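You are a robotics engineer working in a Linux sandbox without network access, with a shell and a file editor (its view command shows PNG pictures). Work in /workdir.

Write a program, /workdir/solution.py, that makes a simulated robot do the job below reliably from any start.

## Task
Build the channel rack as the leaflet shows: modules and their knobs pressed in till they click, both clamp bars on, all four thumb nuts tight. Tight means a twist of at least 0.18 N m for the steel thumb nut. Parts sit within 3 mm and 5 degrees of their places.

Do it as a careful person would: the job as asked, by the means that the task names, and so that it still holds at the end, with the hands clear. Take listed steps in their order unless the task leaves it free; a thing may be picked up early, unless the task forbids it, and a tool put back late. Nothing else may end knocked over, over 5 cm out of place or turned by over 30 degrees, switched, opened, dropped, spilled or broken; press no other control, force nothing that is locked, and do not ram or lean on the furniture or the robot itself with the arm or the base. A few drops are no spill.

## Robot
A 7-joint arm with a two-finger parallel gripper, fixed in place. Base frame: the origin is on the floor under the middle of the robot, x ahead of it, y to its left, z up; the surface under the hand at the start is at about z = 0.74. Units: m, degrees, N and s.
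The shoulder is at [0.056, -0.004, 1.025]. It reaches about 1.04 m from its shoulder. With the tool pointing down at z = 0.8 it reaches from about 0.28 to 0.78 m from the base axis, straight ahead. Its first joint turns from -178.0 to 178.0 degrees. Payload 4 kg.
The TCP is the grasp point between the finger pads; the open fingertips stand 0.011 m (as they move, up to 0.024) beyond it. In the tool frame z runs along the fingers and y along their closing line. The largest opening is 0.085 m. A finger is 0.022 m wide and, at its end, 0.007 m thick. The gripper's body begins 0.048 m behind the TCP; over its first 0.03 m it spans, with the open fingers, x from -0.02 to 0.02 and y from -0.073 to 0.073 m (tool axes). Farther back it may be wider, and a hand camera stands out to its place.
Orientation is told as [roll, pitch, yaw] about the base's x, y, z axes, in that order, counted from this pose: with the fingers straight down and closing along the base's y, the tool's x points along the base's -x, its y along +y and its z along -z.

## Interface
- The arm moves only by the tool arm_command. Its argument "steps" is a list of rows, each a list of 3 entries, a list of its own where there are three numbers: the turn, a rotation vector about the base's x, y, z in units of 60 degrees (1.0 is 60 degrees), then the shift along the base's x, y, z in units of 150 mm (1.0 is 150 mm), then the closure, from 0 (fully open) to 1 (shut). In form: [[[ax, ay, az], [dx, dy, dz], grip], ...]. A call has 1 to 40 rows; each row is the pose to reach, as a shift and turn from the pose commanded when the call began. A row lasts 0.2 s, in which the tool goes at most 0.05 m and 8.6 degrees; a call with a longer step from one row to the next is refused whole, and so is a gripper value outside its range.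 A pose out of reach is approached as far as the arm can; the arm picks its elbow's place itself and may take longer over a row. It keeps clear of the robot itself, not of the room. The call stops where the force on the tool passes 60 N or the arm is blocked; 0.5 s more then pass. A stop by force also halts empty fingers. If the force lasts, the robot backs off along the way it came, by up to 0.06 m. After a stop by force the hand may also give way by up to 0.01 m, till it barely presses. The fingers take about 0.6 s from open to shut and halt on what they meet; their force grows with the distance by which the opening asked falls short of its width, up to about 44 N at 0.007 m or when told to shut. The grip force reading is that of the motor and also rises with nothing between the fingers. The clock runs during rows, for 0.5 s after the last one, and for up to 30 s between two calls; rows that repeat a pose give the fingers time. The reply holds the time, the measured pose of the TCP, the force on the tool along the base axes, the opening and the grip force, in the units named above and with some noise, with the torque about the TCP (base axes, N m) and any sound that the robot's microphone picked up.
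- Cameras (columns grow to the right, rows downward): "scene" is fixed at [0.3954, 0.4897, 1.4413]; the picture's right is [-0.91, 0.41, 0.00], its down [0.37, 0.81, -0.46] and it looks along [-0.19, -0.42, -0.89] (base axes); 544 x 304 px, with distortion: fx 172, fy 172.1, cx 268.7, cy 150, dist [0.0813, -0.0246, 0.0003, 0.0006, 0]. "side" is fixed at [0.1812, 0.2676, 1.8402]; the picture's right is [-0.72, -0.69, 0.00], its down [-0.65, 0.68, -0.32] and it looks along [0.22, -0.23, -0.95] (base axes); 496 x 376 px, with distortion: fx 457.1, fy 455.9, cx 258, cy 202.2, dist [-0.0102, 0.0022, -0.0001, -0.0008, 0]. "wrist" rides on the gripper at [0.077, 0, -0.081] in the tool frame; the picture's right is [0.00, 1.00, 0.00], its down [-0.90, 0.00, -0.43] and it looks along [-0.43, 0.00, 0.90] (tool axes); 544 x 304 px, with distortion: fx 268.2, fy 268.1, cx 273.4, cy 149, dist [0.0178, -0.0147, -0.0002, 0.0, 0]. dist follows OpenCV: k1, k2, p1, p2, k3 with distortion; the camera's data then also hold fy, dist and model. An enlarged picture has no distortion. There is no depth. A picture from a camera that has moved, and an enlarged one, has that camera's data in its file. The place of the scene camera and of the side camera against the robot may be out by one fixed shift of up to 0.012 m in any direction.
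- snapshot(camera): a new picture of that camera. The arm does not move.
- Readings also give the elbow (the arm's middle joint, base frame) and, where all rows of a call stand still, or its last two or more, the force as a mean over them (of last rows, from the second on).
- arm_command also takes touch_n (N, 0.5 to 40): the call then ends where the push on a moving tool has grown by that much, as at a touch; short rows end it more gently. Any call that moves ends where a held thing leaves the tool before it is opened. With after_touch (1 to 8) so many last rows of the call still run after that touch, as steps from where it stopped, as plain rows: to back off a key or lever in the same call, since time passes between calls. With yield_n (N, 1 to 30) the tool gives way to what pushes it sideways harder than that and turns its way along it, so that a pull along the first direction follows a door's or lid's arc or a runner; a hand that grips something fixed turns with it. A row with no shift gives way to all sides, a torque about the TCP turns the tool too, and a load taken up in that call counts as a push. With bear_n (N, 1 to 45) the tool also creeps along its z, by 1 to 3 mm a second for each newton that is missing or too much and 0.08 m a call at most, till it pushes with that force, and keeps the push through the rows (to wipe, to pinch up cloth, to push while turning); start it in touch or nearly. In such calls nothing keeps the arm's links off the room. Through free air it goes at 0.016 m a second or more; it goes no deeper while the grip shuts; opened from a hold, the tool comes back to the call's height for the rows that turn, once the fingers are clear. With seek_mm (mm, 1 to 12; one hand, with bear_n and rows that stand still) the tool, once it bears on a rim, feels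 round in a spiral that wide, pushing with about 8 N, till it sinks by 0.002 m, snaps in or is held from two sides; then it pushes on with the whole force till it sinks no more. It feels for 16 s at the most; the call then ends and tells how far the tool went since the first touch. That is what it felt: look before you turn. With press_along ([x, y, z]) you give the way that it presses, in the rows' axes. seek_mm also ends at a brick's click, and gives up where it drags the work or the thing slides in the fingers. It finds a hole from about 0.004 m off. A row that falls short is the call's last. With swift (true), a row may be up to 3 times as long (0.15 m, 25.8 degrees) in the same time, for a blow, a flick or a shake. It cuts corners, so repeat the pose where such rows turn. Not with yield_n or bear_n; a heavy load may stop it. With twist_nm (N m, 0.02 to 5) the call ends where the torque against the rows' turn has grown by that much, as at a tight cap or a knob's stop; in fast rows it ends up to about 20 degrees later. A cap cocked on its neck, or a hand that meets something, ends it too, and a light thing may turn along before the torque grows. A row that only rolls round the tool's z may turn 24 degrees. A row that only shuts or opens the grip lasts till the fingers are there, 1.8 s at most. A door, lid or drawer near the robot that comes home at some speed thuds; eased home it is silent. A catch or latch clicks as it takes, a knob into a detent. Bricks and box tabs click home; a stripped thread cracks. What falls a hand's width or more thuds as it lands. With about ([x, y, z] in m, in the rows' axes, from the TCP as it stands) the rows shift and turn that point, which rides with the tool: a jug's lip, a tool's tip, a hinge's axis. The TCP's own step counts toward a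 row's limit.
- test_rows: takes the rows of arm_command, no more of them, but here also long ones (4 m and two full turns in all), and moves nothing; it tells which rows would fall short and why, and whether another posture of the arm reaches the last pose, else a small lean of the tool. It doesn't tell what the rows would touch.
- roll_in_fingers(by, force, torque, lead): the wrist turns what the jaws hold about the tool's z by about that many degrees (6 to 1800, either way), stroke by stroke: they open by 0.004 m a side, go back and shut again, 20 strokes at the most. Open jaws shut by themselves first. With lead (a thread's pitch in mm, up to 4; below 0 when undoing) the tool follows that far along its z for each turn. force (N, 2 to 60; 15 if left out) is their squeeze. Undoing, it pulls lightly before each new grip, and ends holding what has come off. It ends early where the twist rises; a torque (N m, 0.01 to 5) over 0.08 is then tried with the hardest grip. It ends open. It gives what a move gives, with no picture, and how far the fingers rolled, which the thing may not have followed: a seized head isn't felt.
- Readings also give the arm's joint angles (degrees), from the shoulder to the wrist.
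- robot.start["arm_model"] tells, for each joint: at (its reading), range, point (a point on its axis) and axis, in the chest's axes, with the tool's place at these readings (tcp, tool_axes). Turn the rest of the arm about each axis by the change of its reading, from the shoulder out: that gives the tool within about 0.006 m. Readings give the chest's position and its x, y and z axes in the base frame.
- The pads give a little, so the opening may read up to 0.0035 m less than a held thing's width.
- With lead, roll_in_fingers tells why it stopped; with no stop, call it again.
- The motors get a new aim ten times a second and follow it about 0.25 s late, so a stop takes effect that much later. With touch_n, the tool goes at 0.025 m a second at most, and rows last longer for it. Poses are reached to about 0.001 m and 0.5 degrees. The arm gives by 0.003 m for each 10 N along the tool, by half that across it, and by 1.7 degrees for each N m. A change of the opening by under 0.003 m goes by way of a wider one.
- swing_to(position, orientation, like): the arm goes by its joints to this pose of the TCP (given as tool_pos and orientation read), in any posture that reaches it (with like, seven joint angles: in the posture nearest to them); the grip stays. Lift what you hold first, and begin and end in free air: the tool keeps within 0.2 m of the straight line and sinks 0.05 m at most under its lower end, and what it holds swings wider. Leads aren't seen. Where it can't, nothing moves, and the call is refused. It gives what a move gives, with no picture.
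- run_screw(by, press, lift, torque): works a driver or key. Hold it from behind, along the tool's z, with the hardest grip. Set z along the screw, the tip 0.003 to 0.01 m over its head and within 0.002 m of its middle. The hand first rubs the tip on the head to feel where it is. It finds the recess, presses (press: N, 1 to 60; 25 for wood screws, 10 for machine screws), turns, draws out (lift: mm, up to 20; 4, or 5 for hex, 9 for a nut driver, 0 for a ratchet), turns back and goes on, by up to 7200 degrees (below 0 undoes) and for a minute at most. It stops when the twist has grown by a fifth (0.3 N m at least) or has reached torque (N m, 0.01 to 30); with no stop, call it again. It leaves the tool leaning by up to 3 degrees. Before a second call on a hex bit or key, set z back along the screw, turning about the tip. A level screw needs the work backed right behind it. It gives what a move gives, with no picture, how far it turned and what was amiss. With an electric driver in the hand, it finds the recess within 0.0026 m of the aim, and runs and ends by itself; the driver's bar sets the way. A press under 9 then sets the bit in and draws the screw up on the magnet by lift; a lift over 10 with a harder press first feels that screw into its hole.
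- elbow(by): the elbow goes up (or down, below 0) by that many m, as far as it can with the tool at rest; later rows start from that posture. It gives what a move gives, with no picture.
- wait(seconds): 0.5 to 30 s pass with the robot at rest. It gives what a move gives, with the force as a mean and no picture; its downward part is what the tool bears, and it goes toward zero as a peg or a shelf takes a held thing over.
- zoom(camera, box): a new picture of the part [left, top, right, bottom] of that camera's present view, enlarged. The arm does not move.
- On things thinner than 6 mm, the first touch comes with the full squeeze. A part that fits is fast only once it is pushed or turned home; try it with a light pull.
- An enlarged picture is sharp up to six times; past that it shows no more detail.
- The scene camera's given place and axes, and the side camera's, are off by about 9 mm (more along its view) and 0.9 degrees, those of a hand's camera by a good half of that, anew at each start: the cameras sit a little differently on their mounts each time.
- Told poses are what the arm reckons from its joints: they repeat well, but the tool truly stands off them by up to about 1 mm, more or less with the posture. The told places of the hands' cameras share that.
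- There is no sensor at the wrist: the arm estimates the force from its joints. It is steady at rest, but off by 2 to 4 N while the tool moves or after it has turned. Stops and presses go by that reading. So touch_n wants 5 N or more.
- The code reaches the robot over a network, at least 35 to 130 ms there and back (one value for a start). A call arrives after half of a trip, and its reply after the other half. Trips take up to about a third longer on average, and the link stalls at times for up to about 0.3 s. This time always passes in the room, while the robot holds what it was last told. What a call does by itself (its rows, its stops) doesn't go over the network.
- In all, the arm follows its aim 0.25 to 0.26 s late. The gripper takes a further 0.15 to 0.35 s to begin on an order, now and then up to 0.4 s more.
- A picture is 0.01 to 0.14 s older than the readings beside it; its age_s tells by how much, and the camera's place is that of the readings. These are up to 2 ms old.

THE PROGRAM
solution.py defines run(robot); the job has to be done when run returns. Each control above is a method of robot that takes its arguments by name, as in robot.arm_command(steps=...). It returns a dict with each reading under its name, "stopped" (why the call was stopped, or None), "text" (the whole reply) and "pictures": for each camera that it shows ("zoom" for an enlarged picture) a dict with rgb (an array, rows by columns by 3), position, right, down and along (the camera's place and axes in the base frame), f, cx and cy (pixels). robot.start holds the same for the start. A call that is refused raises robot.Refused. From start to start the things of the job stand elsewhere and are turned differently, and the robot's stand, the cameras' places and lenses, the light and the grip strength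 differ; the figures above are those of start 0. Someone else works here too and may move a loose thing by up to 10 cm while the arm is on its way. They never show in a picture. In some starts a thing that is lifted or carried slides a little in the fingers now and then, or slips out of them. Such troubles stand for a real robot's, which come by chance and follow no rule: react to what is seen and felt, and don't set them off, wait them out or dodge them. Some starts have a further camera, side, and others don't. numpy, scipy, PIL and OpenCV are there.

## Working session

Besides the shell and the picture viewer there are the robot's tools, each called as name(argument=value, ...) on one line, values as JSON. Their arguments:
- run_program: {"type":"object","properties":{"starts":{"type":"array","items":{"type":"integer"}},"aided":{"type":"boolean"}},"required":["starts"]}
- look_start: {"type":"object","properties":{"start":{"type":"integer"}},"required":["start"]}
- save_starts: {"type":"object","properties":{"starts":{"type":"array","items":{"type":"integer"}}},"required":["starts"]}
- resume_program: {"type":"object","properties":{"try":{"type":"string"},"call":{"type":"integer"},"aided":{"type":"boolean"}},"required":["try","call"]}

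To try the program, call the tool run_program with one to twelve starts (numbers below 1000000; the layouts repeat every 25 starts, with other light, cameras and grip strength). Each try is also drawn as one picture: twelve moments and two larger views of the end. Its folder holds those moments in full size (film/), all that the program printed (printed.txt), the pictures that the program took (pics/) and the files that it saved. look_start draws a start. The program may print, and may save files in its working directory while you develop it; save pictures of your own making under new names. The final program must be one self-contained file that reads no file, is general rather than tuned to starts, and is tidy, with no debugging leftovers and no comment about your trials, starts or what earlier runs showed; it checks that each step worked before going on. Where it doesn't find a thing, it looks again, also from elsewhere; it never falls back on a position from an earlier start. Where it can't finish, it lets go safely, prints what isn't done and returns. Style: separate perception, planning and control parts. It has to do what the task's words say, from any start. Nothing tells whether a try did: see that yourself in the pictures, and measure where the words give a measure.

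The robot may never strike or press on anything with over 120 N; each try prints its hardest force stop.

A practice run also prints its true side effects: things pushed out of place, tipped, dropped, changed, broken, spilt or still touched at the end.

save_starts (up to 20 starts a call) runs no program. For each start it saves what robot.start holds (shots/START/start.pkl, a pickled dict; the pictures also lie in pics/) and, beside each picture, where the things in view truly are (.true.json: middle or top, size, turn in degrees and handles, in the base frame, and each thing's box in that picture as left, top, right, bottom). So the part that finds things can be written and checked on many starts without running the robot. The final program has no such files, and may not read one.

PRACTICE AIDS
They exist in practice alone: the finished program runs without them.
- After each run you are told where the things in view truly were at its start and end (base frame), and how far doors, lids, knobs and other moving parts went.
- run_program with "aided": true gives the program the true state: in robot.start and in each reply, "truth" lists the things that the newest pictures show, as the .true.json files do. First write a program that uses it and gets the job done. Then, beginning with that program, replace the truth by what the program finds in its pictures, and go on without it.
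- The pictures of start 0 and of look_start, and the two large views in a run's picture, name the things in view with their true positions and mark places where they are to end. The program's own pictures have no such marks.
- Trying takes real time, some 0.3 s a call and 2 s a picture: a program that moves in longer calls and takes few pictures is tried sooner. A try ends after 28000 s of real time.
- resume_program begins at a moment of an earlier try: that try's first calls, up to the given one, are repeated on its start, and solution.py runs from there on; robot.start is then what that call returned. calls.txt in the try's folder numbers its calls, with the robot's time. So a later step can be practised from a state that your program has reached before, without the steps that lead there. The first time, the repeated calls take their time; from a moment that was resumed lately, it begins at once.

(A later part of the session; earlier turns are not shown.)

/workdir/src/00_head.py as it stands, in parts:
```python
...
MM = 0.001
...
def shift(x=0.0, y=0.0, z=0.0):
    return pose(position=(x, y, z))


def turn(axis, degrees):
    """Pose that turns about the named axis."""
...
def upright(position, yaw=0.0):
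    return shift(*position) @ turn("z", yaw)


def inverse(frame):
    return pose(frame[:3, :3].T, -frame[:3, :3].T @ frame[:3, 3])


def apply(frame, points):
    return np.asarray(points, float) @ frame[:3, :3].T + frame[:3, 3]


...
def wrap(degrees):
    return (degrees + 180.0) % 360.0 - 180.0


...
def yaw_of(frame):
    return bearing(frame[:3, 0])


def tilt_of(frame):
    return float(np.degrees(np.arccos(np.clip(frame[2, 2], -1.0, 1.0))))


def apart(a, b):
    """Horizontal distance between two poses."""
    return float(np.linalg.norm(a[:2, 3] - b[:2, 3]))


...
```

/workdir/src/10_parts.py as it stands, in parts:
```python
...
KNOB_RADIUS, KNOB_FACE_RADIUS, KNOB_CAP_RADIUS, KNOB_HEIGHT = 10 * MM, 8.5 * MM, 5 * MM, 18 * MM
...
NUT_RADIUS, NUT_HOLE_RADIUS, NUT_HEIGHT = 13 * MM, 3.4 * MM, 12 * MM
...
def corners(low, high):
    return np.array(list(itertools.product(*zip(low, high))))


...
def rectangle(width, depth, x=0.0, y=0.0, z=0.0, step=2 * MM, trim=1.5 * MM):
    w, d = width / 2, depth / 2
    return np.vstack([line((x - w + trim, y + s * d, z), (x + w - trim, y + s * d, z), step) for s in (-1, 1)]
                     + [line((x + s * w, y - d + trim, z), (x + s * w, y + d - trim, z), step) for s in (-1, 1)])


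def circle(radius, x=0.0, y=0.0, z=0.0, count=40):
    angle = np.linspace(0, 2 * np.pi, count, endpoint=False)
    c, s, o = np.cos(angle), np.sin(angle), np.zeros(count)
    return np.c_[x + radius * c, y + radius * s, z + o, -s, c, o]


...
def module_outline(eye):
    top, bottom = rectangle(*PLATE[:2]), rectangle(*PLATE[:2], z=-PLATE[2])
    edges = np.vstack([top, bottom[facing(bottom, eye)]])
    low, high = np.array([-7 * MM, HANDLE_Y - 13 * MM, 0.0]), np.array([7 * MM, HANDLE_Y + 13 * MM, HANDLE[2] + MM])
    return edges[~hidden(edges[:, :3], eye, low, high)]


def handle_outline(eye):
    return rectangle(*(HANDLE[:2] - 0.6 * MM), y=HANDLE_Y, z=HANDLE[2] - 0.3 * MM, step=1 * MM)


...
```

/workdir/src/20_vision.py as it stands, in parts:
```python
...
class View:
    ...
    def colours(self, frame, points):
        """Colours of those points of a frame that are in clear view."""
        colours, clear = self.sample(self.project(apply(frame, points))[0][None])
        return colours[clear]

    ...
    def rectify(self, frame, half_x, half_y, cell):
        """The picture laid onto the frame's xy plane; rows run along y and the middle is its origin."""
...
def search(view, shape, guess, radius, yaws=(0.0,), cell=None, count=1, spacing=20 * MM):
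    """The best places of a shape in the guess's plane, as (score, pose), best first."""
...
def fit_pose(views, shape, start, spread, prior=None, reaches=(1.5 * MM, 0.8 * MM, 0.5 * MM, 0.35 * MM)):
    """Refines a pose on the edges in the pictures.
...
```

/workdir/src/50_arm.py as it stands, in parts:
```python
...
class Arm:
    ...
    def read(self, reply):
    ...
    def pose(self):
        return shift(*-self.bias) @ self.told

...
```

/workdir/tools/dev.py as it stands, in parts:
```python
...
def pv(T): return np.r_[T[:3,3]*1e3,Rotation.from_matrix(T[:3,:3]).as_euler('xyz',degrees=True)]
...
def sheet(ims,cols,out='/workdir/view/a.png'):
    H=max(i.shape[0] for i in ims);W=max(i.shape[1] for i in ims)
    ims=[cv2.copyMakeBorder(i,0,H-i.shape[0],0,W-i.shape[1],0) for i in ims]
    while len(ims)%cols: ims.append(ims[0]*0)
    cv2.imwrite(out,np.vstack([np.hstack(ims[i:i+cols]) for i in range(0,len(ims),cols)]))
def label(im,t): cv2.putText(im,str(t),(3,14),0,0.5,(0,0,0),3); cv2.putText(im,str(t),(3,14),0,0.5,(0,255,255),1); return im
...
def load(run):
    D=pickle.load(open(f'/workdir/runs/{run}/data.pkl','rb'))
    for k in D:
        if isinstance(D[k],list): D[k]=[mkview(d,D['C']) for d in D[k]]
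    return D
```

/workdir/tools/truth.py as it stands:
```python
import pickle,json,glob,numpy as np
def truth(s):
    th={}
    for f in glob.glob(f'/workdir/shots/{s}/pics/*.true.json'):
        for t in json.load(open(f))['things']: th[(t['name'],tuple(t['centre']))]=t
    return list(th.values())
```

View /workdir/view/a.png

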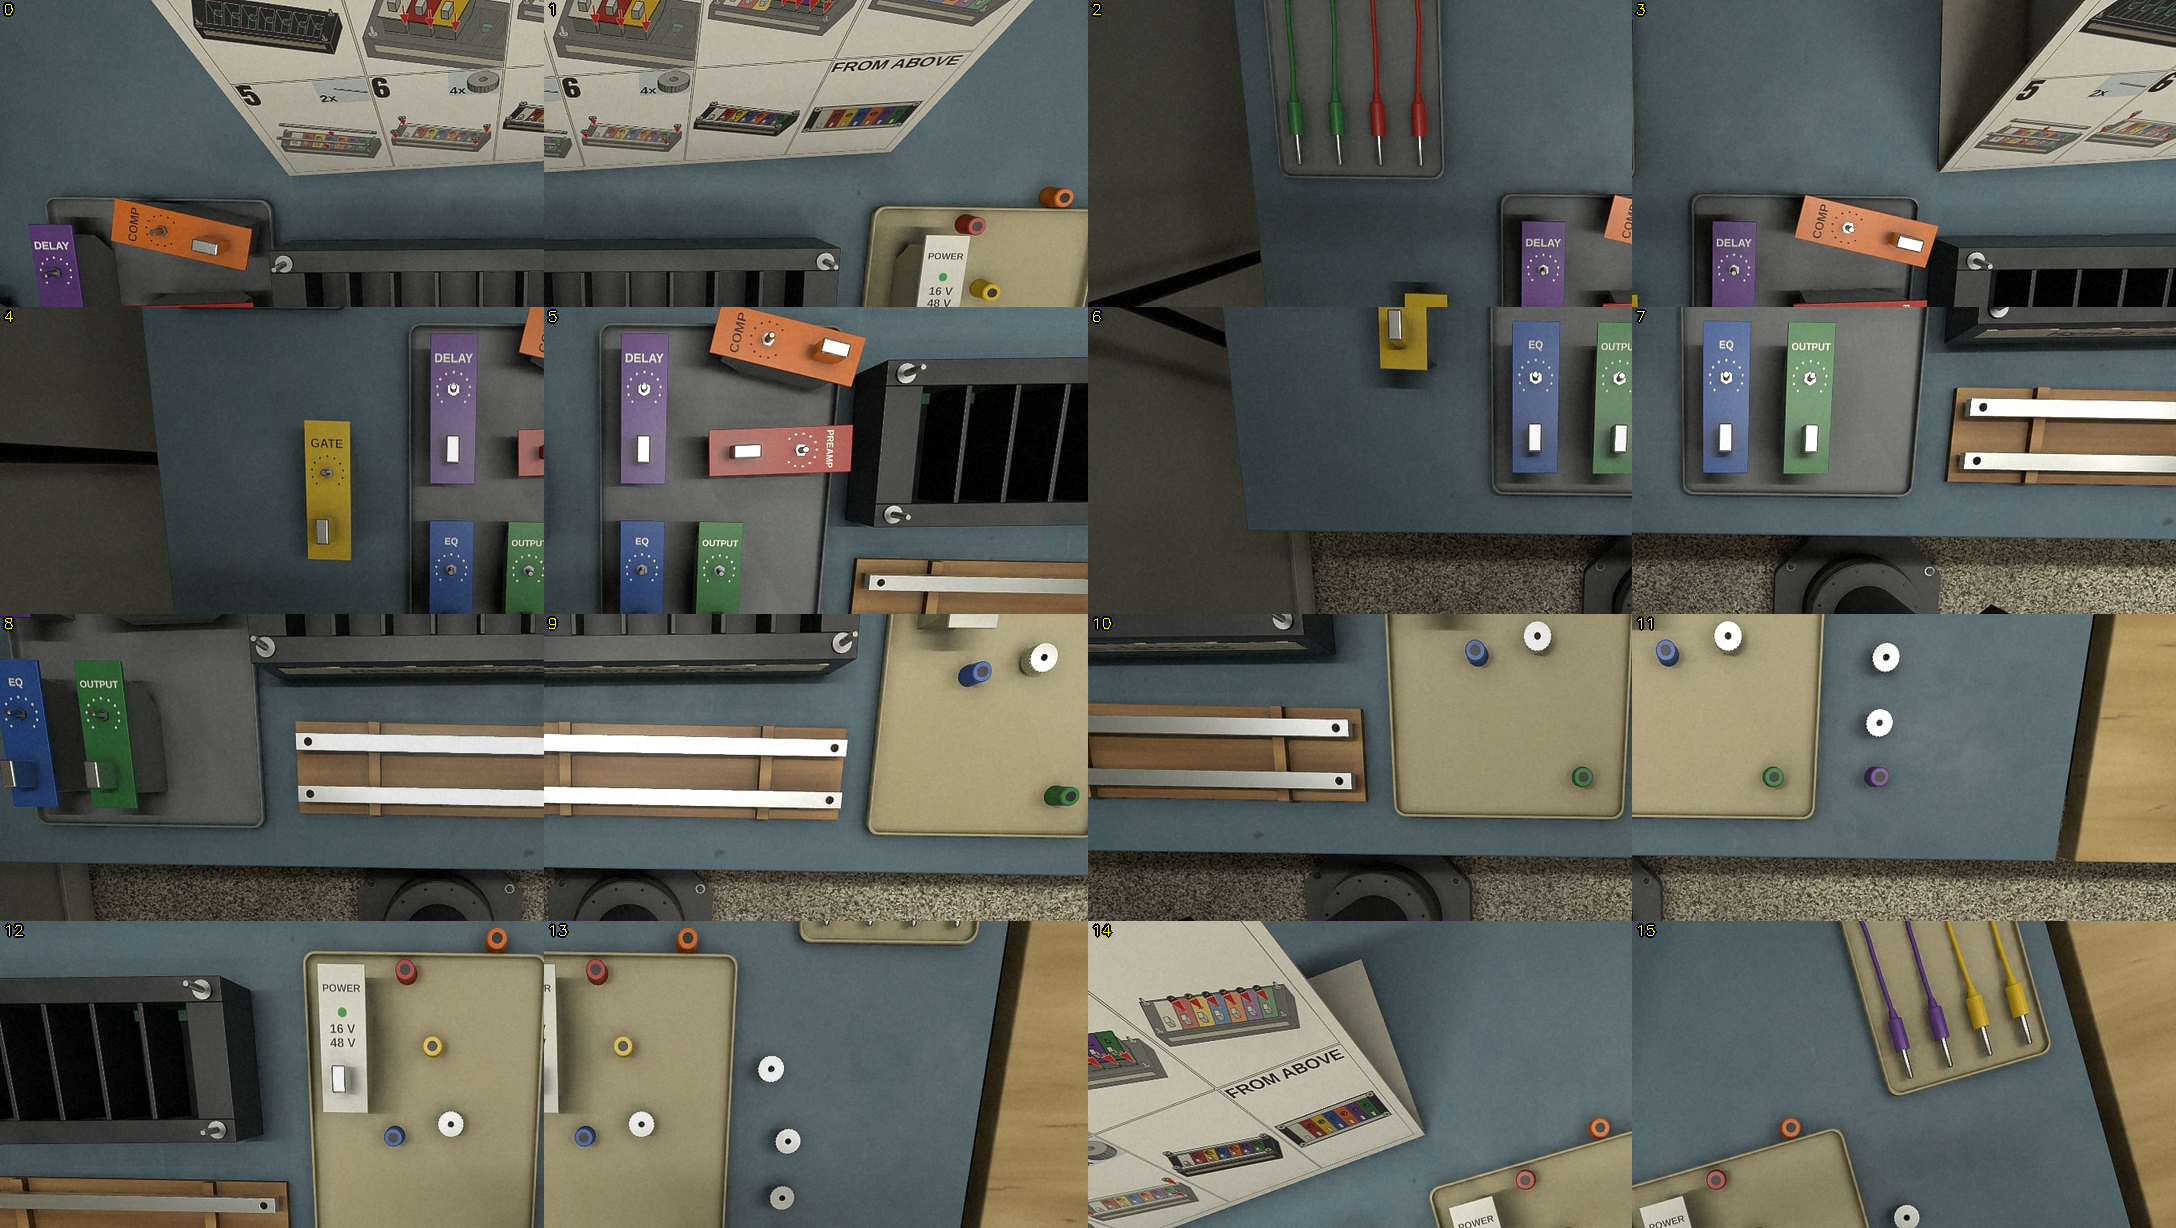

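```bash
cd /workdir && cat > /tmp/a.py <<'E'
exec(open('/workdir/tools/dev.py').read())
runs=sorted(os.path.basename(os.path.dirname(p)) for p in glob.glob('/workdir/runs/01[01]*/data.pkl'))
ims=[]
for r in runs:
    D=load(r); v=D['leaf'][0]; R=D['R']
    G=R@shift(0,.188,-.063)@turn('x',60)
    shape=lambda eye: rectangle(.424,.305,y=.1525,step=.004)
    best=None
    for dy in np.arange(-.06,.07,.015):
      for yaw in (-8,-4,0,4,8):
        G=R@shift(0,.188+dy,-.063)@turn('z',yaw)@turn('x',60)
        s,T=search(v,shape,G,(.08,.006),cell=.003)[0]
        if best is None or s>best[0]: best=(s,T)
    f=fit_pose([v],shape,best[1],(30,3,30,3,8,1),reaches=(.008,.005,.003,.002,.001))
    print(r,round(best[0],2),pv(inverse(R)@f.pose),round(f.support,2),round(f.seen,2))
    im,_=v.rectify(f.pose@shift(y=.1525),.22,.16,.001)
    ims.append(label(im[::-1,:,::-1].clip(0,255).astype(np.uint8).copy(),r))
sheet(ims,4)
E
time python3 /tmp/a.py
```

```text
010_start0 0.44 [ -6.3  188.5  -61.78  59.99   0.12  -1.85] 1.0 0.59
010_start1 0.5 [ 46.78 175.91 -63.23  60.09   0.09   9.34] 1.0 0.61
010_start11 0.32 [-39.78 148.17 -62.77  60.02   0.02   4.6 ] 1.0 0.66
011_start15 0.59 [  7.04 180.23 -61.56  60.04   0.02   3.56] 1.0 0.7
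011_start2 0.74 [ 35.39 151.3  -64.74  60.44   0.08   2.82] 1.0 1.0
011_start20 0.43 [-81.77 105.02 -69.27  58.27   0.15   6.03] 0.9 0.94
011_start23 0.6 [ -8.86 183.96 -61.52  60.13   0.09   0.77] 1.0 0.69
011_start3 0.66 [ 31.24 186.32 -62.58  60.18   0.04  -4.26] 1.0 0.71
011_start36 0.83 [-40.06 150.06 -63.39  60.47   0.05   4.62] 1.0 0.96
011_start43 0.58 [  8.3  186.04 -62.66  59.99   0.06   2.51] 1.0 0.7
011_start7 0.67 [ 55.1  176.19 -64.15  60.47  -0.11  -2.6 ] 1.0 0.83
011_start8 0.64 [ 89.52 155.99 -64.41  60.31  -0.12  -2.28] 1.0 1.0
011_start9 0.58 [ -7.45 171.13 -61.67  60.17  -0.02  -2.03] 1.0 0.7
real	0m10.104s
user	0m9.940s
sys	0m0.246s
```

View /workdir/view/a.png

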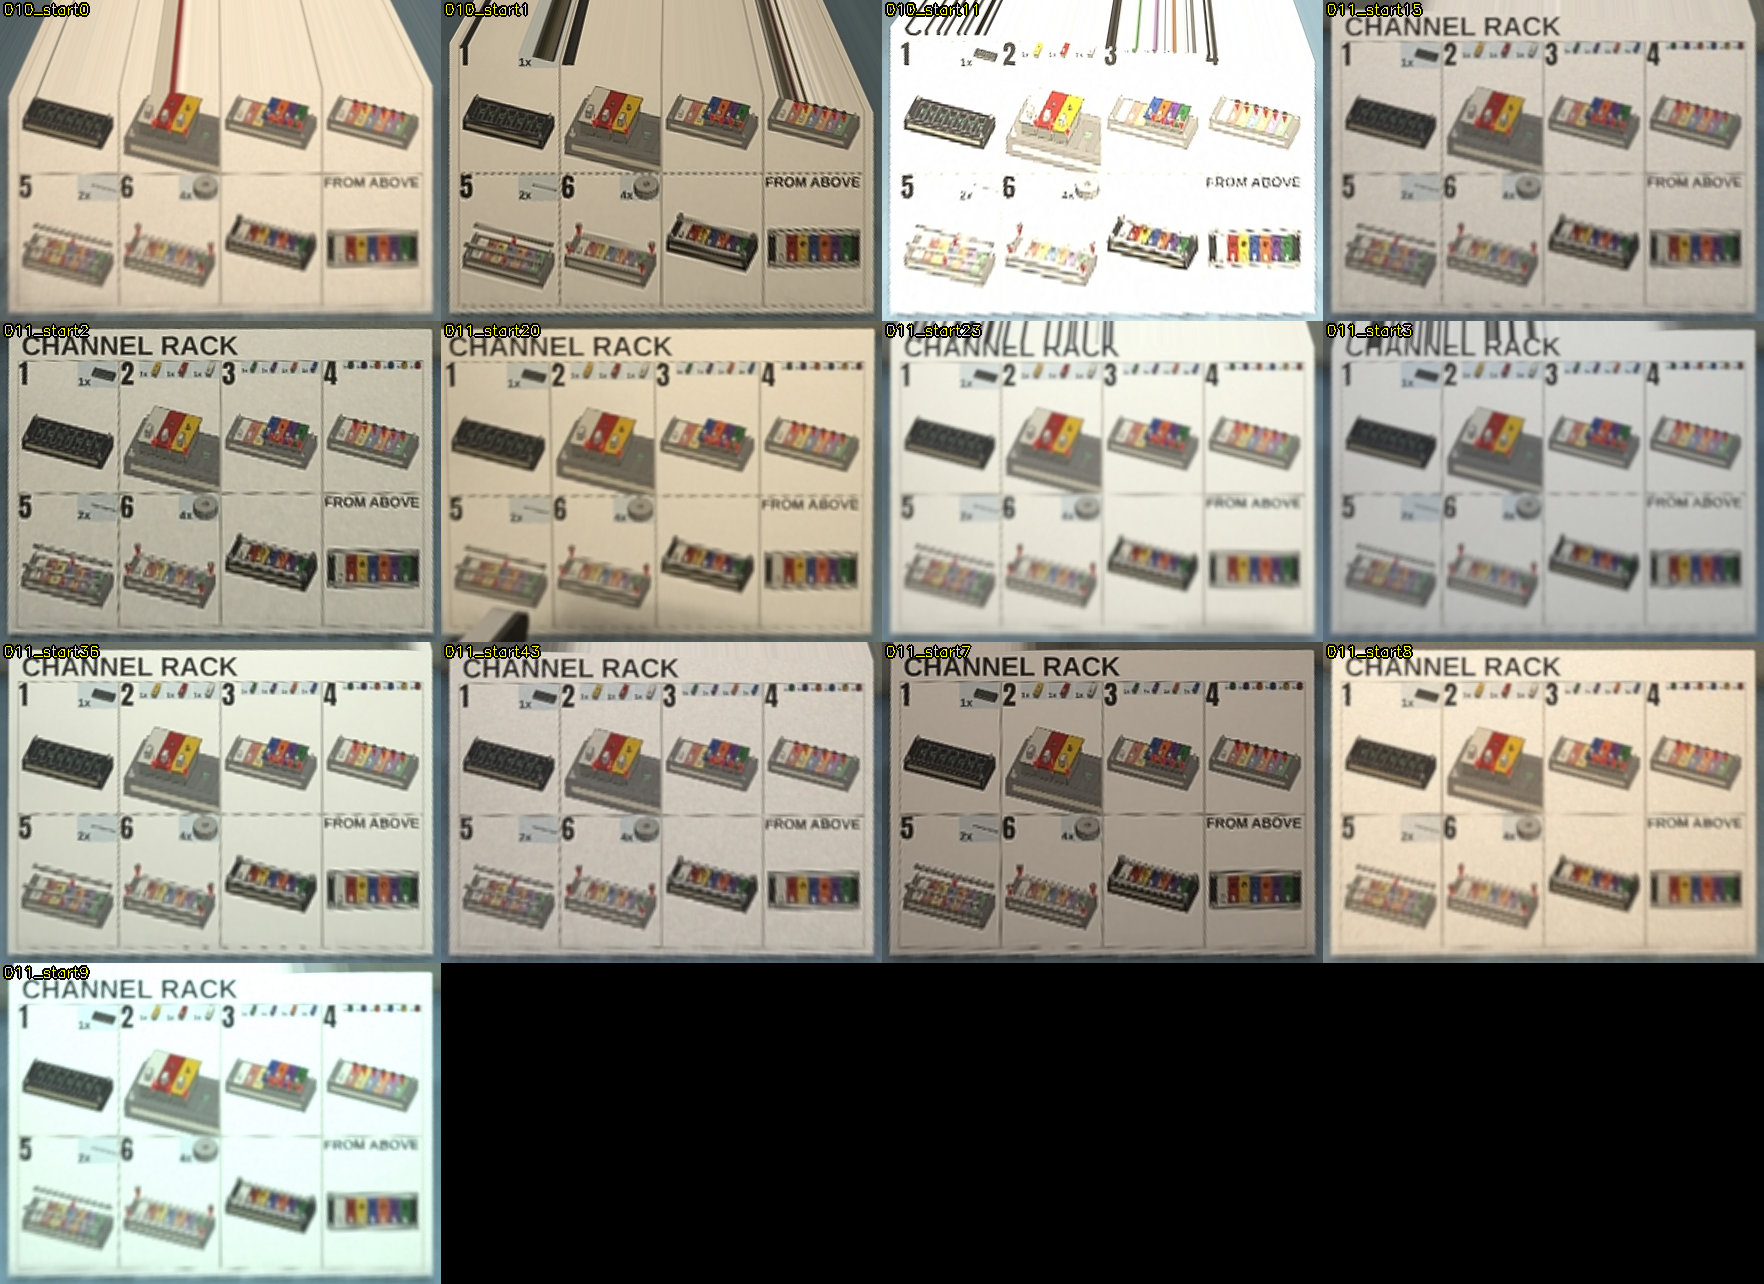

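```bash
cd /workdir && cat > /tmp/det.py <<'E'
exec(open('/workdir/tools/dev.py').read())
def ground(view,z,pixel=None):
    pixel=np.array(view.rgb.shape[1::-1])/2 if pixel is None else np.array(pixel)
    ray=view.camera[:3,:3]@np.r_[(pixel-view.centre)/view.f,1]
    return view.eye+ray*(z-view.eye[2])/min(ray[2],-0.3)
def field_of(view,z):
    h,w=view.rgb.shape[:2]
    c=ground(view,z); G=upright(c,yaw_of(view.camera))
    P=apply(inverse(G),[ground(view,z,p) for p in ((0,0),(w,0),(0,h),(w,h))])
    lo,hi=np.clip(P.min(0),-.4,.4),np.clip(P.max(0),-.4,.4)
    return G@shift(*(lo+hi)/2),(hi-lo)[:2]/2
def knob_face(eye): return np.vstack([circle(KNOB_CAP_RADIUS),circle(9.4*MM)])
def nut_face(eye): return np.vstack([circle(NUT_HOLE_RADIUS),circle(12.7*MM)])
runs=sorted(os.path.basename(os.path.dirname(p)) for p in glob.glob('/workdir/runs/011*/data.pkl'))
out={}
for r in runs:
    D=load(r); R=D['R']; s=int(r.split('start')[1]); tr=truth(s); table=R[2,3]-.063
    res=[]
    t0=time.time()
    for i,v in enumerate(D['survey']):
        G,rad=field_of(v,table+.055)
        for sc,T in search(v,plate_outline,G,rad,np.arange(0,180,4.),cell=.002,count=7,spacing=.04): res.append(('module',i,sc,T))
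        G,rad=field_of(v,table+.020)
        for sc,T in search(v,knob_face,G,rad,cell=.001,count=8): res.append(('knob',i,sc,T))
        G,rad=field_of(v,table+.014)
        for sc,T in search(v,nut_face,G,rad,cell=.001,count=6): res.append(('nut',i,sc,T))
    out[r]=res
    print(r,round(time.time()-t0,1))
    for kind in('module','knob'):
        tt=[t for t in tr if t['name'].endswith(kind)]
        good={t['name'][:3]:0 for t in tt}; bad=[]
        for k,i,sc,T in res:
            if k!=kind: continue
            d=[np.linalg.norm(T[:2,3]-t['centre'][:2]) for t in tt]
            if min(d)<.008: n=tt[np.argmin(d)]['name'][:3]; good[n]=max(good[n],round(sc,2))
            elif min(d)>.03: bad.append(round(sc,2))
        print('  ',kind,good,sorted(bad)[::-1][:6])
    print('   nut',sorted([round(sc,2) for k,i,sc,T in res if k=='nut'])[::-1][:22])
pickle.dump(out,open('/tmp/det.pkl','wb'))
E
time python3 /tmp/det.py
```

```text
011_start15 8.8
   module {'whi': 0.96, 'red': 0.83, 'yel': 0.96, 'blu': 0.89, 'ora': 0.89, 'pur': 0.86, 'gre': 0.77} [0.71, 0.68, 0.68, 0.68, 0.68, 0.68]
   knob {'red': 0.9, 'yel': 0.92, 'blu': 0.84, 'ora': 0.91, 'pur': 0.89, 'gre': 0.82} [0.62, 0.62, 0.62, 0.61, 0.61, 0.6]
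   nut [0.97, 0.97, 0.97, 0.97, 0.96, 0.96, 0.95, 0.95, 0.94, 0.94, 0.94, 0.91, 0.83, 0.67, 0.64, 0.62, 0.62, 0.61, 0.61, 0.61, 0.6, 0.6]
011_start2 9.0
   module {'whi': 0.95, 'red': 0.87, 'yel': 0.93, 'blu': 0.91, 'ora': 0.93, 'pur': 0.91, 'gre': 0.66} [0.71, 0.69, 0.68, 0.67, 0.67, 0.67]
   knob {'red': 0.87, 'yel': 0.95, 'blu': 0.88, 'ora': 0.95, 'pur': 0.81, 'gre': 0.81} [0.62, 0.61, 0.61, 0.61, 0.61, 0.6]
   nut [0.97, 0.97, 0.97, 0.97, 0.97, 0.96, 0.96, 0.96, 0.96, 0.96, 0.86, 0.69, 0.68, 0.62, 0.62, 0.61, 0.61, 0.6, 0.6, 0.6, 0.6, 0.59]
011_start20 8.6
   module {'whi': 0.94, 'red': 0.82, 'yel': 0.95, 'blu': 0.89, 'ora': 0.87, 'pur': 0.88, 'gre': 0.81} [0.73, 0.72, 0.66, 0.66, 0.65, 0.65]
   knob {'red': 0.9, 'yel': 0.97, 'blu': 0.84, 'ora': 0.95, 'pur': 0.89, 'gre': 0.87} [0.68, 0.64, 0.64, 0.64, 0.64, 0.64]
   nut [0.97, 0.97, 0.97, 0.97, 0.97, 0.96, 0.96, 0.96, 0.9, 0.86, 0.81, 0.78, 0.71, 0.71, 0.7, 0.7, 0.69, 0.66, 0.65, 0.64, 0.62, 0.62]
011_start23 8.4
   module {'whi': 0.96, 'red': 0.84, 'yel': 0.94, 'blu': 0.86, 'ora': 0.93, 'pur': 0.94, 'gre': 0.73} [0.71, 0.69, 0.69, 0.69, 0.68, 0.68]
   knob {'red': 0.89, 'yel': 0.95, 'blu': 0.93, 'ora': 0.96, 'pur': 0.9, 'gre': 0.88} [0.65, 0.64, 0.64, 0.61, 0.61, 0.61]
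   nut [0.97, 0.97, 0.97, 0.96, 0.96, 0.96, 0.95, 0.95, 0.95, 0.93, 0.88, 0.8, 0.8, 0.78, 0.77, 0.77, 0.76, 0.73, 0.73, 0.71, 0.67, 0.62]
011_start3 8.8
   module {'whi': 0.92, 'red': 0.91, 'yel': 0.96, 'blu': 0.76, 'ora': 0.94, 'pur': 0.73, 'gre': 0.62} [0.75, 0.68, 0.66, 0.65, 0.65, 0.65]
   knob {'red': 0.89, 'yel': 0.97, 'blu': 0.91, 'ora': 0.95, 'pur': 0.89, 'gre': 0.92} [0.66, 0.66, 0.65, 0.65, 0.65, 0.63]
   nut [0.97, 0.96, 0.96, 0.94, 0.94, 0.94, 0.91, 0.83, 0.83, 0.8, 0.8, 0.78, 0.76, 0.76, 0.74, 0.74, 0.74, 0.73, 0.71, 0.69, 0.69, 0.68]
011_start36 8.6
   module {'whi': 0.92, 'red': 0.83, 'yel': 0.94, 'blu': 0.89, 'ora': 0.9, 'pur': 0.88, 'gre': 0.87} [0.73, 0.73, 0.7, 0.69, 0.69, 0.69]
   knob {'red': 0.94, 'yel': 0.94, 'blu': 0.8, 'ora': 0.93, 'pur': 0.88, 'gre': 0.88} [0.64, 0.64, 0.64, 0.64, 0.64, 0.63]
   nut [0.98, 0.97, 0.97, 0.96, 0.96, 0.96, 0.95, 0.95, 0.95, 0.95, 0.94, 0.94, 0.83, 0.71, 0.7, 0.69, 0.63, 0.63, 0.63, 0.63, 0.62, 0.62]
011_start43 8.7Traceback (most recent call last):
  File "/tmp/det.py", line 35, in <module>
    if min(d)<.008: n=tt[np.argmin(d)]['name'][:3]; good[n]=max(good[n],round(sc,2))
       ~~~^^^
ValueError: min() iterable argument is empty

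real	1m1.576s
user	1m0.818s
sys	0m0.465s
```

```bash
cd /workdir && cat >> src/20_vision.py <<'E'
# ---- Finding the parts ---------------------------------------------------------------


@dataclass(eq=False)
class Thing:
    """A part as last seen: its kind, pose, colour name, mean colour and how well it matched."""
    kind: str
    pose: np.ndarray
    rgb: np.ndarray
    quality: float
    colour: str = ""

    def __str__(self):
        return f"{self.colour} {self.kind}".strip()


def ground_point(view, height, pixel):
    ray = view.camera[:3, :3] @ np.r_[(np.array(pixel) - view.centre) / view.f, 1.0]
    return view.eye + ray * (height - view.eye[2]) / min(ray[2], -0.3)


def field_of_view(view, height):
    """The middle (as a level pose) and half sizes of what the view shows at the given height."""
    rows, columns = view.clear.shape
    middle = upright(ground_point(view, height, (columns / 2, rows / 2)), yaw_of(view.camera))
    ends = apply(inverse(middle), [ground_point(view, height, p) for p in corners((0, 0), (columns, rows))])
    low, high = np.clip(ends.min(axis=0), -0.4, 0.4), np.clip(ends.max(axis=0), -0.4, 0.4)
    return middle @ shift(*(low + high) / 2), (high - low)[:2] / 2


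def showing(views, frame, points, share=0.7):
    """The views that show most of the given points."""
    return [view for view in views if len(view.colours(frame, points)) >= share * len(points)]


def chroma(rgb):
    return (np.max(rgb, axis=-1) - np.min(rgb, axis=-1)) / (np.max(rgb, axis=-1) + 10.0)


def hue(rgb):
    return float(cv2.cvtColor(np.array([[rgb]], np.float32), cv2.COLOR_RGB2HSV)[0, 0, 0])


def paint(views, frame, points):
    """The colour at the points in the view with the least glare, and how evenly they are coloured."""
    samples = [view.colours(frame, points) for view in views]
    samples = [sample for sample in samples if len(sample) > len(points) / 3]
    if not samples:
        return np.zeros(3), 0.0
    middles = [np.median(sample, axis=0) for sample in samples]
    even = [np.mean(np.linalg.norm(sample - middle, axis=1) < 18 + 0.16 * np.linalg.norm(middle))
            for sample, middle in zip(samples, middles)]
    return max(middles, key=chroma), float(np.median(even))


def distinct(candidates, spacing):
    """The best of (score, pose) pairs that lie at least `spacing` apart."""
    kept = []
    for score, frame in sorted(candidates, key=lambda candidate: -candidate[0]):
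        if all(apart(frame, other) > spacing for _, other in kept):
            kept.append((score, frame))
    return kept
E
cat > /tmp/det.py <<'E'
exec(open('/workdir/tools/dev.py').read())
def knob_face(eye): return np.vstack([circle(KNOB_CAP_RADIUS),circle(9.4*MM)])
def nut_face(eye): return np.vstack([circle(NUT_HOLE_RADIUS),circle(12.7*MM)])
runs=sorted(os.path.basename(os.path.dirname(p)) for p in glob.glob('/workdir/runs/01[01]*/data.pkl'))
out={}
for r in runs[int(sys.argv[1])::2]:
    D=load(r); R=D['R']; table=R[2,3]-.063
    res=[]
    for i,v in enumerate(D['survey']):
        G,rad=field_of_view(v,table+.055)
        for sc,T in search(v,plate_outline,G,rad,np.arange(0,180,4.),cell=.002,count=8,spacing=.03): res.append(('module',i,sc,T))
        G,rad=field_of_view(v,table+.020)
        for sc,T in search(v,knob_face,G,rad,cell=.001,count=8): res.append(('knob',i,sc,T))
        G,rad=field_of_view(v,table+.014)
        for sc,T in search(v,nut_face,G,rad,cell=.001,count=6): res.append(('nut',i,sc,T))
    pickle.dump(res,open(f'/tmp/cand_{r}.pkl','wb'))
E
(OMP_NUM_THREADS=1 python3 /tmp/det.py 0 & OMP_NUM_THREADS=1 python3 /tmp/det.py 1; wait)
sed -i 's#shots/{s}/#shots/{s%25}/#' tools/truth.py
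cat > /tmp/b.py <<'E'
exec(open('/workdir/tools/dev.py').read())
PLATE_SPOTS=np.array([(x,y,0) for x in(-17*MM,17*MM) for y in np.linspace(-60,10,8)*MM]+[(x,y,0) for x in np.linspace(-17,17,5)*MM for y in(60*MM,-12*MM,-59*MM)])
runs=sorted(os.path.basename(os.path.dirname(p)) for p in glob.glob('/workdir/runs/01[01]*/data.pkl'))
for r in runs:
    D=load(r); R=D['R']; V=D['survey']; s=int(r.split('start')[1]); tr=[t for t in truth(s) if t['name'].endswith('module')]
    res=pickle.load(open(f'/tmp/cand_{r}.pkl','rb'))
    print(r); t0=time.time(); nb=[]
    for sc,T in distinct([(sc,T) for k,i,sc,T in res if k=='module' and sc>.5],.012):
        vs=showing(V,T,PLATE_SPOTS,.6)
        if not vs: continue
        rgb,even=paint(vs,T,PLATE_SPOTS)
        if even<.6 : continue
        f=fit_pose(vs,plate_outline,T,(10,10,4,3,3,5),reaches=(.003,.002,.001))
        hs=[np.mean([search(v,handle_outline,f.pose@turn('z',a),.002,cell=.0008)[0][0] for v in vs]) for a in(0,180)]
        T=f.pose@turn('z',180*np.argmax(hs))
        if max(hs)<.3: continue
        f=fit_pose(vs,lambda e:np.vstack([module_outline(e),handle_outline(e)]),T,(10,10,4,3,3,5),reaches=(.0015,.001,.0006))
        d=[np.linalg.norm(T[:2,3]-t['centre'][:2]) for t in tr]; t=tr[np.argmin(d)]
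        e=np.r_[(f.pose[:2,3]-t['centre'][:2])*1e3,(f.pose[2,3]-t['foot_top_z'][1]+.022)*1e3,wrap(yaw_of(f.pose)-t['yaw']),tilt_of(f.pose)]
        if min(d)<.01: print(f"   {t['name'][:6]} sc {sc:.2f} n{len(vs)} even {even:.2f} hs {max(hs):.2f} {min(hs):.2f} sup {f.support:.2f} h {hue(rgb):.0f} c {chroma(rgb):.2f} v {rgb.max():.0f}",e.round(1))
        else: nb.append(f"[{sc:.2f} ev{even:.2f} hs{max(hs):.2f} sup{f.support:.2f} c{chroma(rgb):.2f} v{rgb.max():.0f}]")
    print('   false',*nb[:5],round(time.time()-t0,1))
E
python3 /tmp/b.py
```

```text
010_start0
   orange sc 0.92 n1 even 0.97 hs 0.90 0.19 sup 0.90 h 21 c 0.57 v 253 [-0.5 -1.5 -5.1  0.4  4.3]
   white  sc 0.90 n2 even 1.00 hs 0.78 0.07 sup 0.97 h 41 c 0.14 v 238 [-0.5  1.5  0.2 -0.   3. ]
   purple sc 0.84 n2 even 0.97 hs 0.74 0.14 sup 0.88 h 287 c 0.28 v 152 [-1.1  1.2  0.   0.2  2.4]
   green  sc 0.81 n3 even 0.96 hs 0.70 0.17 sup 0.81 h 114 c 0.38 v 112 [-0.9  0.5 -0.5 -0.2  2.3]
   red pr sc 0.80 n2 even 0.89 hs 0.86 0.06 sup 0.88 h 6 c 0.57 v 179 [-1.5  0.2 -2.6 -0.3  3.4]
   yellow sc 0.78 n2 even 0.94 hs 0.63 0.04 sup 0.86 h 43 c 0.64 v 249 [-1.3  0.2 -0.4 -0.   1.1]
   blue e sc 0.60 n1 even 0.95 hs 0.92 0.05 sup 0.85 h 225 c 0.37 v 142 [-1.9  0.2 -2.4  0.2  3.4]
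   false [0.59 ev0.68 hs0.49 sup0.71 c0.11 v106] [0.58 ev0.60 hs0.33 sup0.33 c0.48 v173] [0.58 ev0.68 hs0.34 sup0.69 c0.11 v123] [0.50 ev0.61 hs0.72 sup0.56 c0.33 v188] 0.9
010_start1
   blue e sc 0.94 n3 even 1.00 hs 0.62 0.06 sup 0.76 h 220 c 0.51 v 102 [ 0.1  0.3 -0.1  0.2  0.5]
   orange sc 0.92 n1 even 1.00 hs 0.92 0.23 sup 0.97 h 20 c 0.51 v 222 [-0.6  0.1 -3.5 -0.2  3. ]
   green  sc 0.88 n3 even 0.94 hs 0.57 0.07 sup 0.73 h 114 c 0.40 v 90 [ 1.1  0.6 -0.2  0.2  1.8]
   white  sc 0.88 n3 even 1.00 hs 0.85 0.11 sup 0.93 h 40 c 0.17 v 193 [ 0.2  0.8 -1.1 -0.1  1.9]
   red pr sc 0.83 n1 even 1.00 hs 0.86 0.18 sup 0.98 h 8 c 0.49 v 160 [ 1.  -0.5 -3.7 -0.6  3.3]
   yellow sc 0.77 n1 even 1.00 hs 0.74 0.03 sup 1.00 h 44 c 0.68 v 197 [ 0.9 -0.  -1.1 -0.1  1.6]
   false [0.65 ev0.65 hs0.34 sup0.45 c0.20 v117] [0.59 ev0.61 hs0.34 sup0.72 c0.12 v79] [0.58 ev0.71 hs0.35 sup0.33 c0.49 v138] [0.57 ev0.68 hs0.34 sup0.52 c0.08 v85] [0.55 ev0.74 hs0.48 sup0.75 c0.13 v91] 0.9
010_start11
   green  sc 0.80 n2 even 0.92 hs 0.74 0.03 sup 0.75 h 117 c 0.34 v 231 [-0.4 -1.  -0.2  0.5  1.9]
   orange sc 0.77 n1 even 1.00 hs 0.87 0.18 sup 0.89 h 60 c 0.10 v 255 [ 0.5 -0.9 -0.6  0.3  6.6]
   yellow sc 0.72 n3 even 1.00 hs 0.39 0.13 sup 0.86 h 60 c 0.61 v 255 [-0.9 -0.6 -0.4  0.4  0.5]
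   white  sc 0.69 n1 even 1.00 hs 0.67 0.12 sup 0.95 h 19 c 0.00 v 255 [-0.4 -0.2  0.2  0.   0.7]
   red pr sc 0.68 n1 even 0.94 hs 0.82 0.03 sup 0.88 h 24 c 0.16 v 255 [-0.8 -1.3 -7.2  0.2  2.3]
   purple sc 0.67 n2 even 1.00 hs 0.69 0.07 sup 0.75 h 278 c 0.41 v 191 [-0.7 -1.3  0.1  0.1  0.2]
   false [0.66 ev0.68 hs0.36 sup0.72 c0.09 v183] 0.6
011_start15
   yellow sc 0.96 n1 even 1.00 hs 0.71 0.07 sup 0.90 h 46 c 0.72 v 179 [ 0.1  0.3 -0.8  0.3  0.3]
   white  sc 0.96 n1 even 1.00 hs 0.55 -0.01 sup 0.97 h 40 c 0.06 v 235 [-0.2 -0.4 -0.4  0.2  1.1]
   blue e sc 0.89 n4 even 1.00 hs 0.91 0.11 sup 0.89 h 224 c 0.50 v 129 [-0.3  0.1 -2.9 -0.2  2. ]
   orange sc 0.89 n1 even 1.00 hs 0.78 0.18 sup 0.93 h 20 c 0.48 v 235 [ 0.4 -0.6 -2.6 -0.2  2.7]
   purple sc 0.86 n2 even 1.00 hs 0.84 0.18 sup 0.91 h 271 c 0.28 v 160 [-0.1  0.9 -5.6 -0.   2.5]
   red pr sc 0.83 n3 even 0.94 hs 0.57 0.04 sup 0.82 h 3 c 0.66 v 165 [-0.8 -0.4 -0.3  0.   0.4]
   green  sc 0.77 n5 even 0.94 hs 0.59 0.06 sup 0.84 h 128 c 0.45 v 112 [-1.1  0.6 -1.   0.1  0.5]
   false 1.0
011_start2
   white  sc 0.95 n1 even 1.00 hs 0.86 0.09 sup 0.99 h 60 c 0.08 v 204 [ 1.5 -0.8 -1.7 -0.1  1.6]
   yellow sc 0.93 n1 even 0.94 hs 0.72 0.11 sup 0.93 h 45 c 0.70 v 141 [ 1.4 -0.4 -0.4 -0.7  1.5]
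   orange sc 0.93 n3 even 1.00 hs 0.75 0.05 sup 0.87 h 24 c 0.73 v 170 [ 1.3 -0.5 -0.3 -0.4  1.9]
   blue e sc 0.91 n3 even 1.00 hs 0.58 0.17 sup 0.79 h 219 c 0.60 v 105 [ 1.7 -0.6 -1.5  0.1  2.3]
   purple sc 0.91 n2 even 1.00 hs 0.83 0.14 sup 0.90 h 273 c 0.24 v 138 [ 1.1  0.1 -7.3 -0.2  3.5]
   red pr sc 0.87 n1 even 0.97 hs 0.82 0.03 sup 0.91 h 6 c 0.44 v 178 [ 0.2 -2.  -7.9 -0.6  3.7]
   green  sc 0.66 n3 even 1.00 hs 0.68 0.08 sup 0.78 h 126 c 0.45 v 85 [ 0.6 -0.6  0.5 -0.1  0.4]
   false [0.67 ev0.61 hs0.32 sup0.38 c0.45 v166] 1.4
011_start20
   yellow sc 0.95 n3 even 1.00 hs 0.67 0.18 sup 0.85 h 45 c 0.80 v 193 [ 0.4 -0.4 -1.2  0.4  1. ]
   white  sc 0.94 n1 even 1.00 hs 0.68 0.01 sup 0.99 h 41 c 0.17 v 226 [ 0.5 -0.3 -0.7  0.3  1.5]
   blue e sc 0.89 n1 even 1.00 hs 0.94 0.19 sup 0.90 h 221 c 0.45 v 110 [ 0.3  0.7 -4.4  0.8  1.8]
   purple sc 0.88 n4 even 0.97 hs 0.88 0.09 sup 0.85 h 291 c 0.26 v 103 [ 0.2  0.1 -4.3  0.5  3.1]
   orange sc 0.87 n2 even 0.93 hs 0.67 0.07 sup 0.83 h 23 c 0.77 v 201 [ 0.5 -1.6 -0.6  0.4  0.4]
   red pr sc 0.82 n2 even 0.95 hs 0.63 0.12 sup 0.78 h 6 c 0.70 v 153 [-0.4 -0.6 -1.2  0.4  0.3]
   green  sc 0.81 n3 even 0.94 hs 0.76 0.14 sup 0.81 h 117 c 0.46 v 95 [-0.4 -0.1 -1.6  0.5  0.2]
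   false [0.66 ev0.68 hs0.34 sup0.40 c0.48 v139] [0.60 ev0.71 hs0.30 sup0.62 c0.16 v202] 0.9
011_start23
   white  sc 0.96 n2 even 0.98 hs 0.55 0.09 sup 0.93 h 76 c 0.04 v 227 [ 0.   0.1 -0.9  0.3  2.2]
   purple sc 0.94 n5 even 1.00 hs 0.50 0.13 sup 0.77 h 271 c 0.48 v 153 [-0.1 -0.  -1.7 -0.1  0.7]
   yellow sc 0.94 n2 even 1.00 hs 0.64 0.07 sup 0.91 h 47 c 0.73 v 156 [-0.4 -0.7  0.5  1.1  1.8]
   orange sc 0.93 n3 even 1.00 hs 0.64 0.05 sup 0.79 h 24 c 0.71 v 241 [ 0.2 -0.5 -1.1  0.5  0.8]
   blue e sc 0.86 n5 even 1.00 hs 0.74 0.08 sup 0.84 h 221 c 0.60 v 152 [-0.2  0.1 -2.2  0.2  0.7]
   red pr sc 0.84 n3 even 0.94 hs 0.56 0.06 sup 0.85 h 4 c 0.64 v 176 [ 0.2 -0.3 -1.2  0.   0.6]
   green  sc 0.73 n5 even 0.94 hs 0.60 0.08 sup 0.84 h 127 c 0.44 v 122 [-0.4 -0.1 -1.5  0.   0.8]
   false 1.1
011_start3
   yellow sc 0.96 n2 even 1.00 hs 0.76 0.07 sup 0.90 h 47 c 0.71 v 144 [-0.4  0.4 -1.6  0.   2.8]
   orange sc 0.94 n3 even 1.00 hs 0.61 0.08 sup 0.83 h 25 c 0.70 v 187 [-0.1 -0.3 -0.1 -0.3  0.8]
   white  sc 0.92 n2 even 0.89 hs 0.43 0.04 sup 0.87 h 193 c 0.02 v 198 [-0.6 -0.4  0.2  0.1  1.3]
   red pr sc 0.91 n2 even 1.00 hs 0.74 0.13 sup 0.97 h 2 c 0.61 v 107 [-0.4  0.1  0.2 -0.   0.8]
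   blue e sc 0.76 n4 even 0.95 hs 0.89 0.11 sup 0.91 h 223 c 0.50 v 146 [ 0.  -0.  -2.1 -0.1  2.3]
   purple sc 0.73 n5 even 0.92 hs 0.66 0.10 sup 0.87 h 267 c 0.49 v 131 [-0.2 -0.1 -0.6  0.1  0.9]
   green  sc 0.62 n3 even 1.00 hs 0.53 0.12 sup 0.80 h 133 c 0.45 v 92 [-0.3 -0.2 -0.4  0.5  1. ]
   false [0.58 ev0.79 hs0.40 sup0.23 c0.40 v116] [0.57 ev0.81 hs0.32 sup0.28 c0.40 v133] 1.2
011_start36
   yellow sc 0.94 n5 even 0.97 hs 0.34 0.15 sup 0.91 h 50 c 0.78 v 186 [ 1.3 -0.1 -3.4  0.2  2.9]
   white  sc 0.92 n2 even 0.98 hs 0.37 0.08 sup 0.85 h 87 c 0.06 v 184 [-0.5 -1.3 -0.4 -0.   0.8]
   orange sc 0.90 n1 even 1.00 hs 0.83 0.19 sup 0.94 h 21 c 0.48 v 219 [ 1.7 -0.8 -2.5 -0.5  1.9]
   blue e sc 0.89 n1 even 1.00 hs 0.73 0.07 sup 0.89 h 220 c 0.58 v 125 [ 2.3  0.1 -2.2  0.4  1.5]
   purple sc 0.88 n1 even 1.00 hs 0.92 0.16 sup 0.90 h 266 c 0.38 v 101 [ 1.9  1.5 -5.5  0.6  2.1]
   green  sc 0.87 n3 even 1.00 hs 0.74 0.19 sup 0.84 h 130 c 0.49 v 95 [ 1.6  0.8 -4.1  0.4  0.8]
   red pr sc 0.83 n2 even 0.97 hs 0.60 0.13 sup 0.79 h 4 c 0.63 v 140 [ 1.1 -0.4 -3.2 -0.   0.4]
   false [0.66 ev0.65 hs0.36 sup0.38 c0.43 v125] [0.60 ev0.61 hs0.34 sup0.47 c0.25 v136] 1.0
011_start43
   white  sc 0.96 n2 even 1.00 hs 0.57 0.10 sup 1.00 h 42 c 0.08 v 217 [-1.5 -0.3  0.4  0.1  2.6]
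   orange sc 0.95 n2 even 1.00 hs 0.69 0.08 sup 0.88 h 21 c 0.72 v 183 [-0.4  0.8 -2.9 -0.   1.1]
   yellow sc 0.91 n3 even 1.00 hs 0.78 0.07 sup 0.87 h 46 c 0.73 v 198 [-0.9 -0.  -0.4 -0.   1.4]
   purple sc 0.79 n4 even 1.00 hs 0.78 0.15 sup 0.89 h 272 c 0.33 v 154 [-0.3  0.8 -8.8 -0.1  1.2]
   red pr sc 0.77 n3 even 1.00 hs 0.57 0.04 sup 0.82 h 3 c 0.66 v 159 [-1.2 -0.3 -0.3 -0.   0.4]
   blue e sc 0.74 n4 even 0.96 hs 0.71 0.07 sup 0.86 h 221 c 0.43 v 151 [-0.2  0.5 -5.   0.2  2.3]
   green  sc 0.65 n5 even 1.00 hs 0.60 0.06 sup 0.83 h 129 c 0.44 v 106 [-1.4 -0.  -0.9  0.   0.6]
   false [0.52 ev0.65 hs0.30 sup0.42 c0.46 v137] 1.2
011_start7
   yellow sc 0.97 n2 even 1.00 hs 0.90 0.26 sup 1.00 h 41 c 0.48 v 196 [-0.6 -1.1 -3.3  0.1  3.1]
   blue e sc 0.93 n3 even 1.00 hs 0.57 0.20 sup 0.80 h 220 c 0.60 v 101 [ 0.2 -0.9 -3.3 -0.   2.5]
   orange sc 0.92 n1 even 1.00 hs 0.82 0.20 sup 0.93 h 19 c 0.53 v 199 [-0.9 -2.4 -4.5  0.7  2.5]
   white  sc 0.91 n4 even 1.00 hs 0.64 0.07 sup 0.91 h 34 c 0.12 v 169 [-0.1 -1.5 -0.7 -0.2  2.4]
   purple sc 0.88 n1 even 1.00 hs 0.75 0.18 sup 0.96 h 279 c 0.38 v 89 [ 1.5  1.  -6.6 -0.5  1.8]
   red pr sc 0.82 n2 even 1.00 hs 0.54 0.13 sup 0.69 h 4 c 0.69 v 133 [ 0.1 -0.7 -1.  -0.2  0.7]
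   green  sc 0.59 n3 even 1.00 hs 0.73 0.19 sup 0.81 h 123 c 0.43 v 83 [-0.7 -1.3 -1.1 -0.2  0.3]
   false 1.1
011_start8
   yellow sc 0.97 n5 even 1.00 hs 0.47 0.09 sup 0.91 h 45 c 0.79 v 243 [-1.4  0.8  0.5  0.4  1.2]
   white  sc 0.96 n4 even 0.95 hs 0.82 0.10 sup 0.89 h 38 c 0.17 v 239 [-1.3  1.2  0.6 -0.2  0.8]
   red pr sc 0.78 n3 even 0.90 hs 0.71 0.04 sup 0.82 h 5 c 0.69 v 188 [-2.3  0.1  1.2 -0.3  0.5]
   orange sc 0.76 n3 even 1.00 hs 0.49 0.02 sup 0.85 h 24 c 0.74 v 247 [-1.2  0.1  0.9 -0.4  0.6]
   blue e sc 0.74 n4 even 0.96 hs 0.87 0.16 sup 0.88 h 224 c 0.36 v 152 [-1.2  0.4 -2.2 -0.1  2.4]
   green  sc 0.73 n5 even 0.87 hs 0.72 0.08 sup 0.84 h 118 c 0.44 v 122 [-1.6  0.2  0.6 -0.2  1.2]
   purple sc 0.73 n2 even 0.98 hs 0.53 0.13 sup 0.94 h 284 c 0.40 v 101 [-1.6  1.1 -1.7  0.7  1.3]
   false [0.66 ev0.61 hs0.31 sup0.34 c0.44 v177] 1.7
011_start9
   yellow sc 0.96 n2 even 1.00 hs 0.83 0.24 sup 1.00 h 69 c 0.30 v 255 [-0.2  0.2 -0.3 -0.2  1.9]
   orange sc 0.93 n1 even 1.00 hs 0.74 0.15 sup 0.93 h 31 c 0.30 v 252 [-1.1 -0.1 -2.  -0.2  0.4]
   white  sc 0.92 n1 even 1.00 hs 0.50 0.03 sup 0.98 h 179 c 0.07 v 255 [ 0.2 -0.1 -0.6  0.3  1.1]
   purple sc 0.91 n2 even 1.00 hs 0.59 0.06 sup 0.86 h 250 c 0.28 v 205 [-0.1  0.5  3.3 -0.1 10.8]
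   red pr sc 0.90 n2 even 0.97 hs 0.64 0.07 sup 0.79 h 4 c 0.60 v 158 [-0.3  0.1 -1.1  0.   0.2]
   blue e sc 0.88 n5 even 0.90 hs 0.67 0.16 sup 0.84 h 217 c 0.66 v 160 [-0.5  0.6 -1.2  0.1  0.7]
   green  sc 0.80 n1 even 0.97 hs 0.94 0.21 sup 0.90 h 135 c 0.45 v 142 [-0.3  0.6 -2.3  0.3  1.5]
   false 1.0
```

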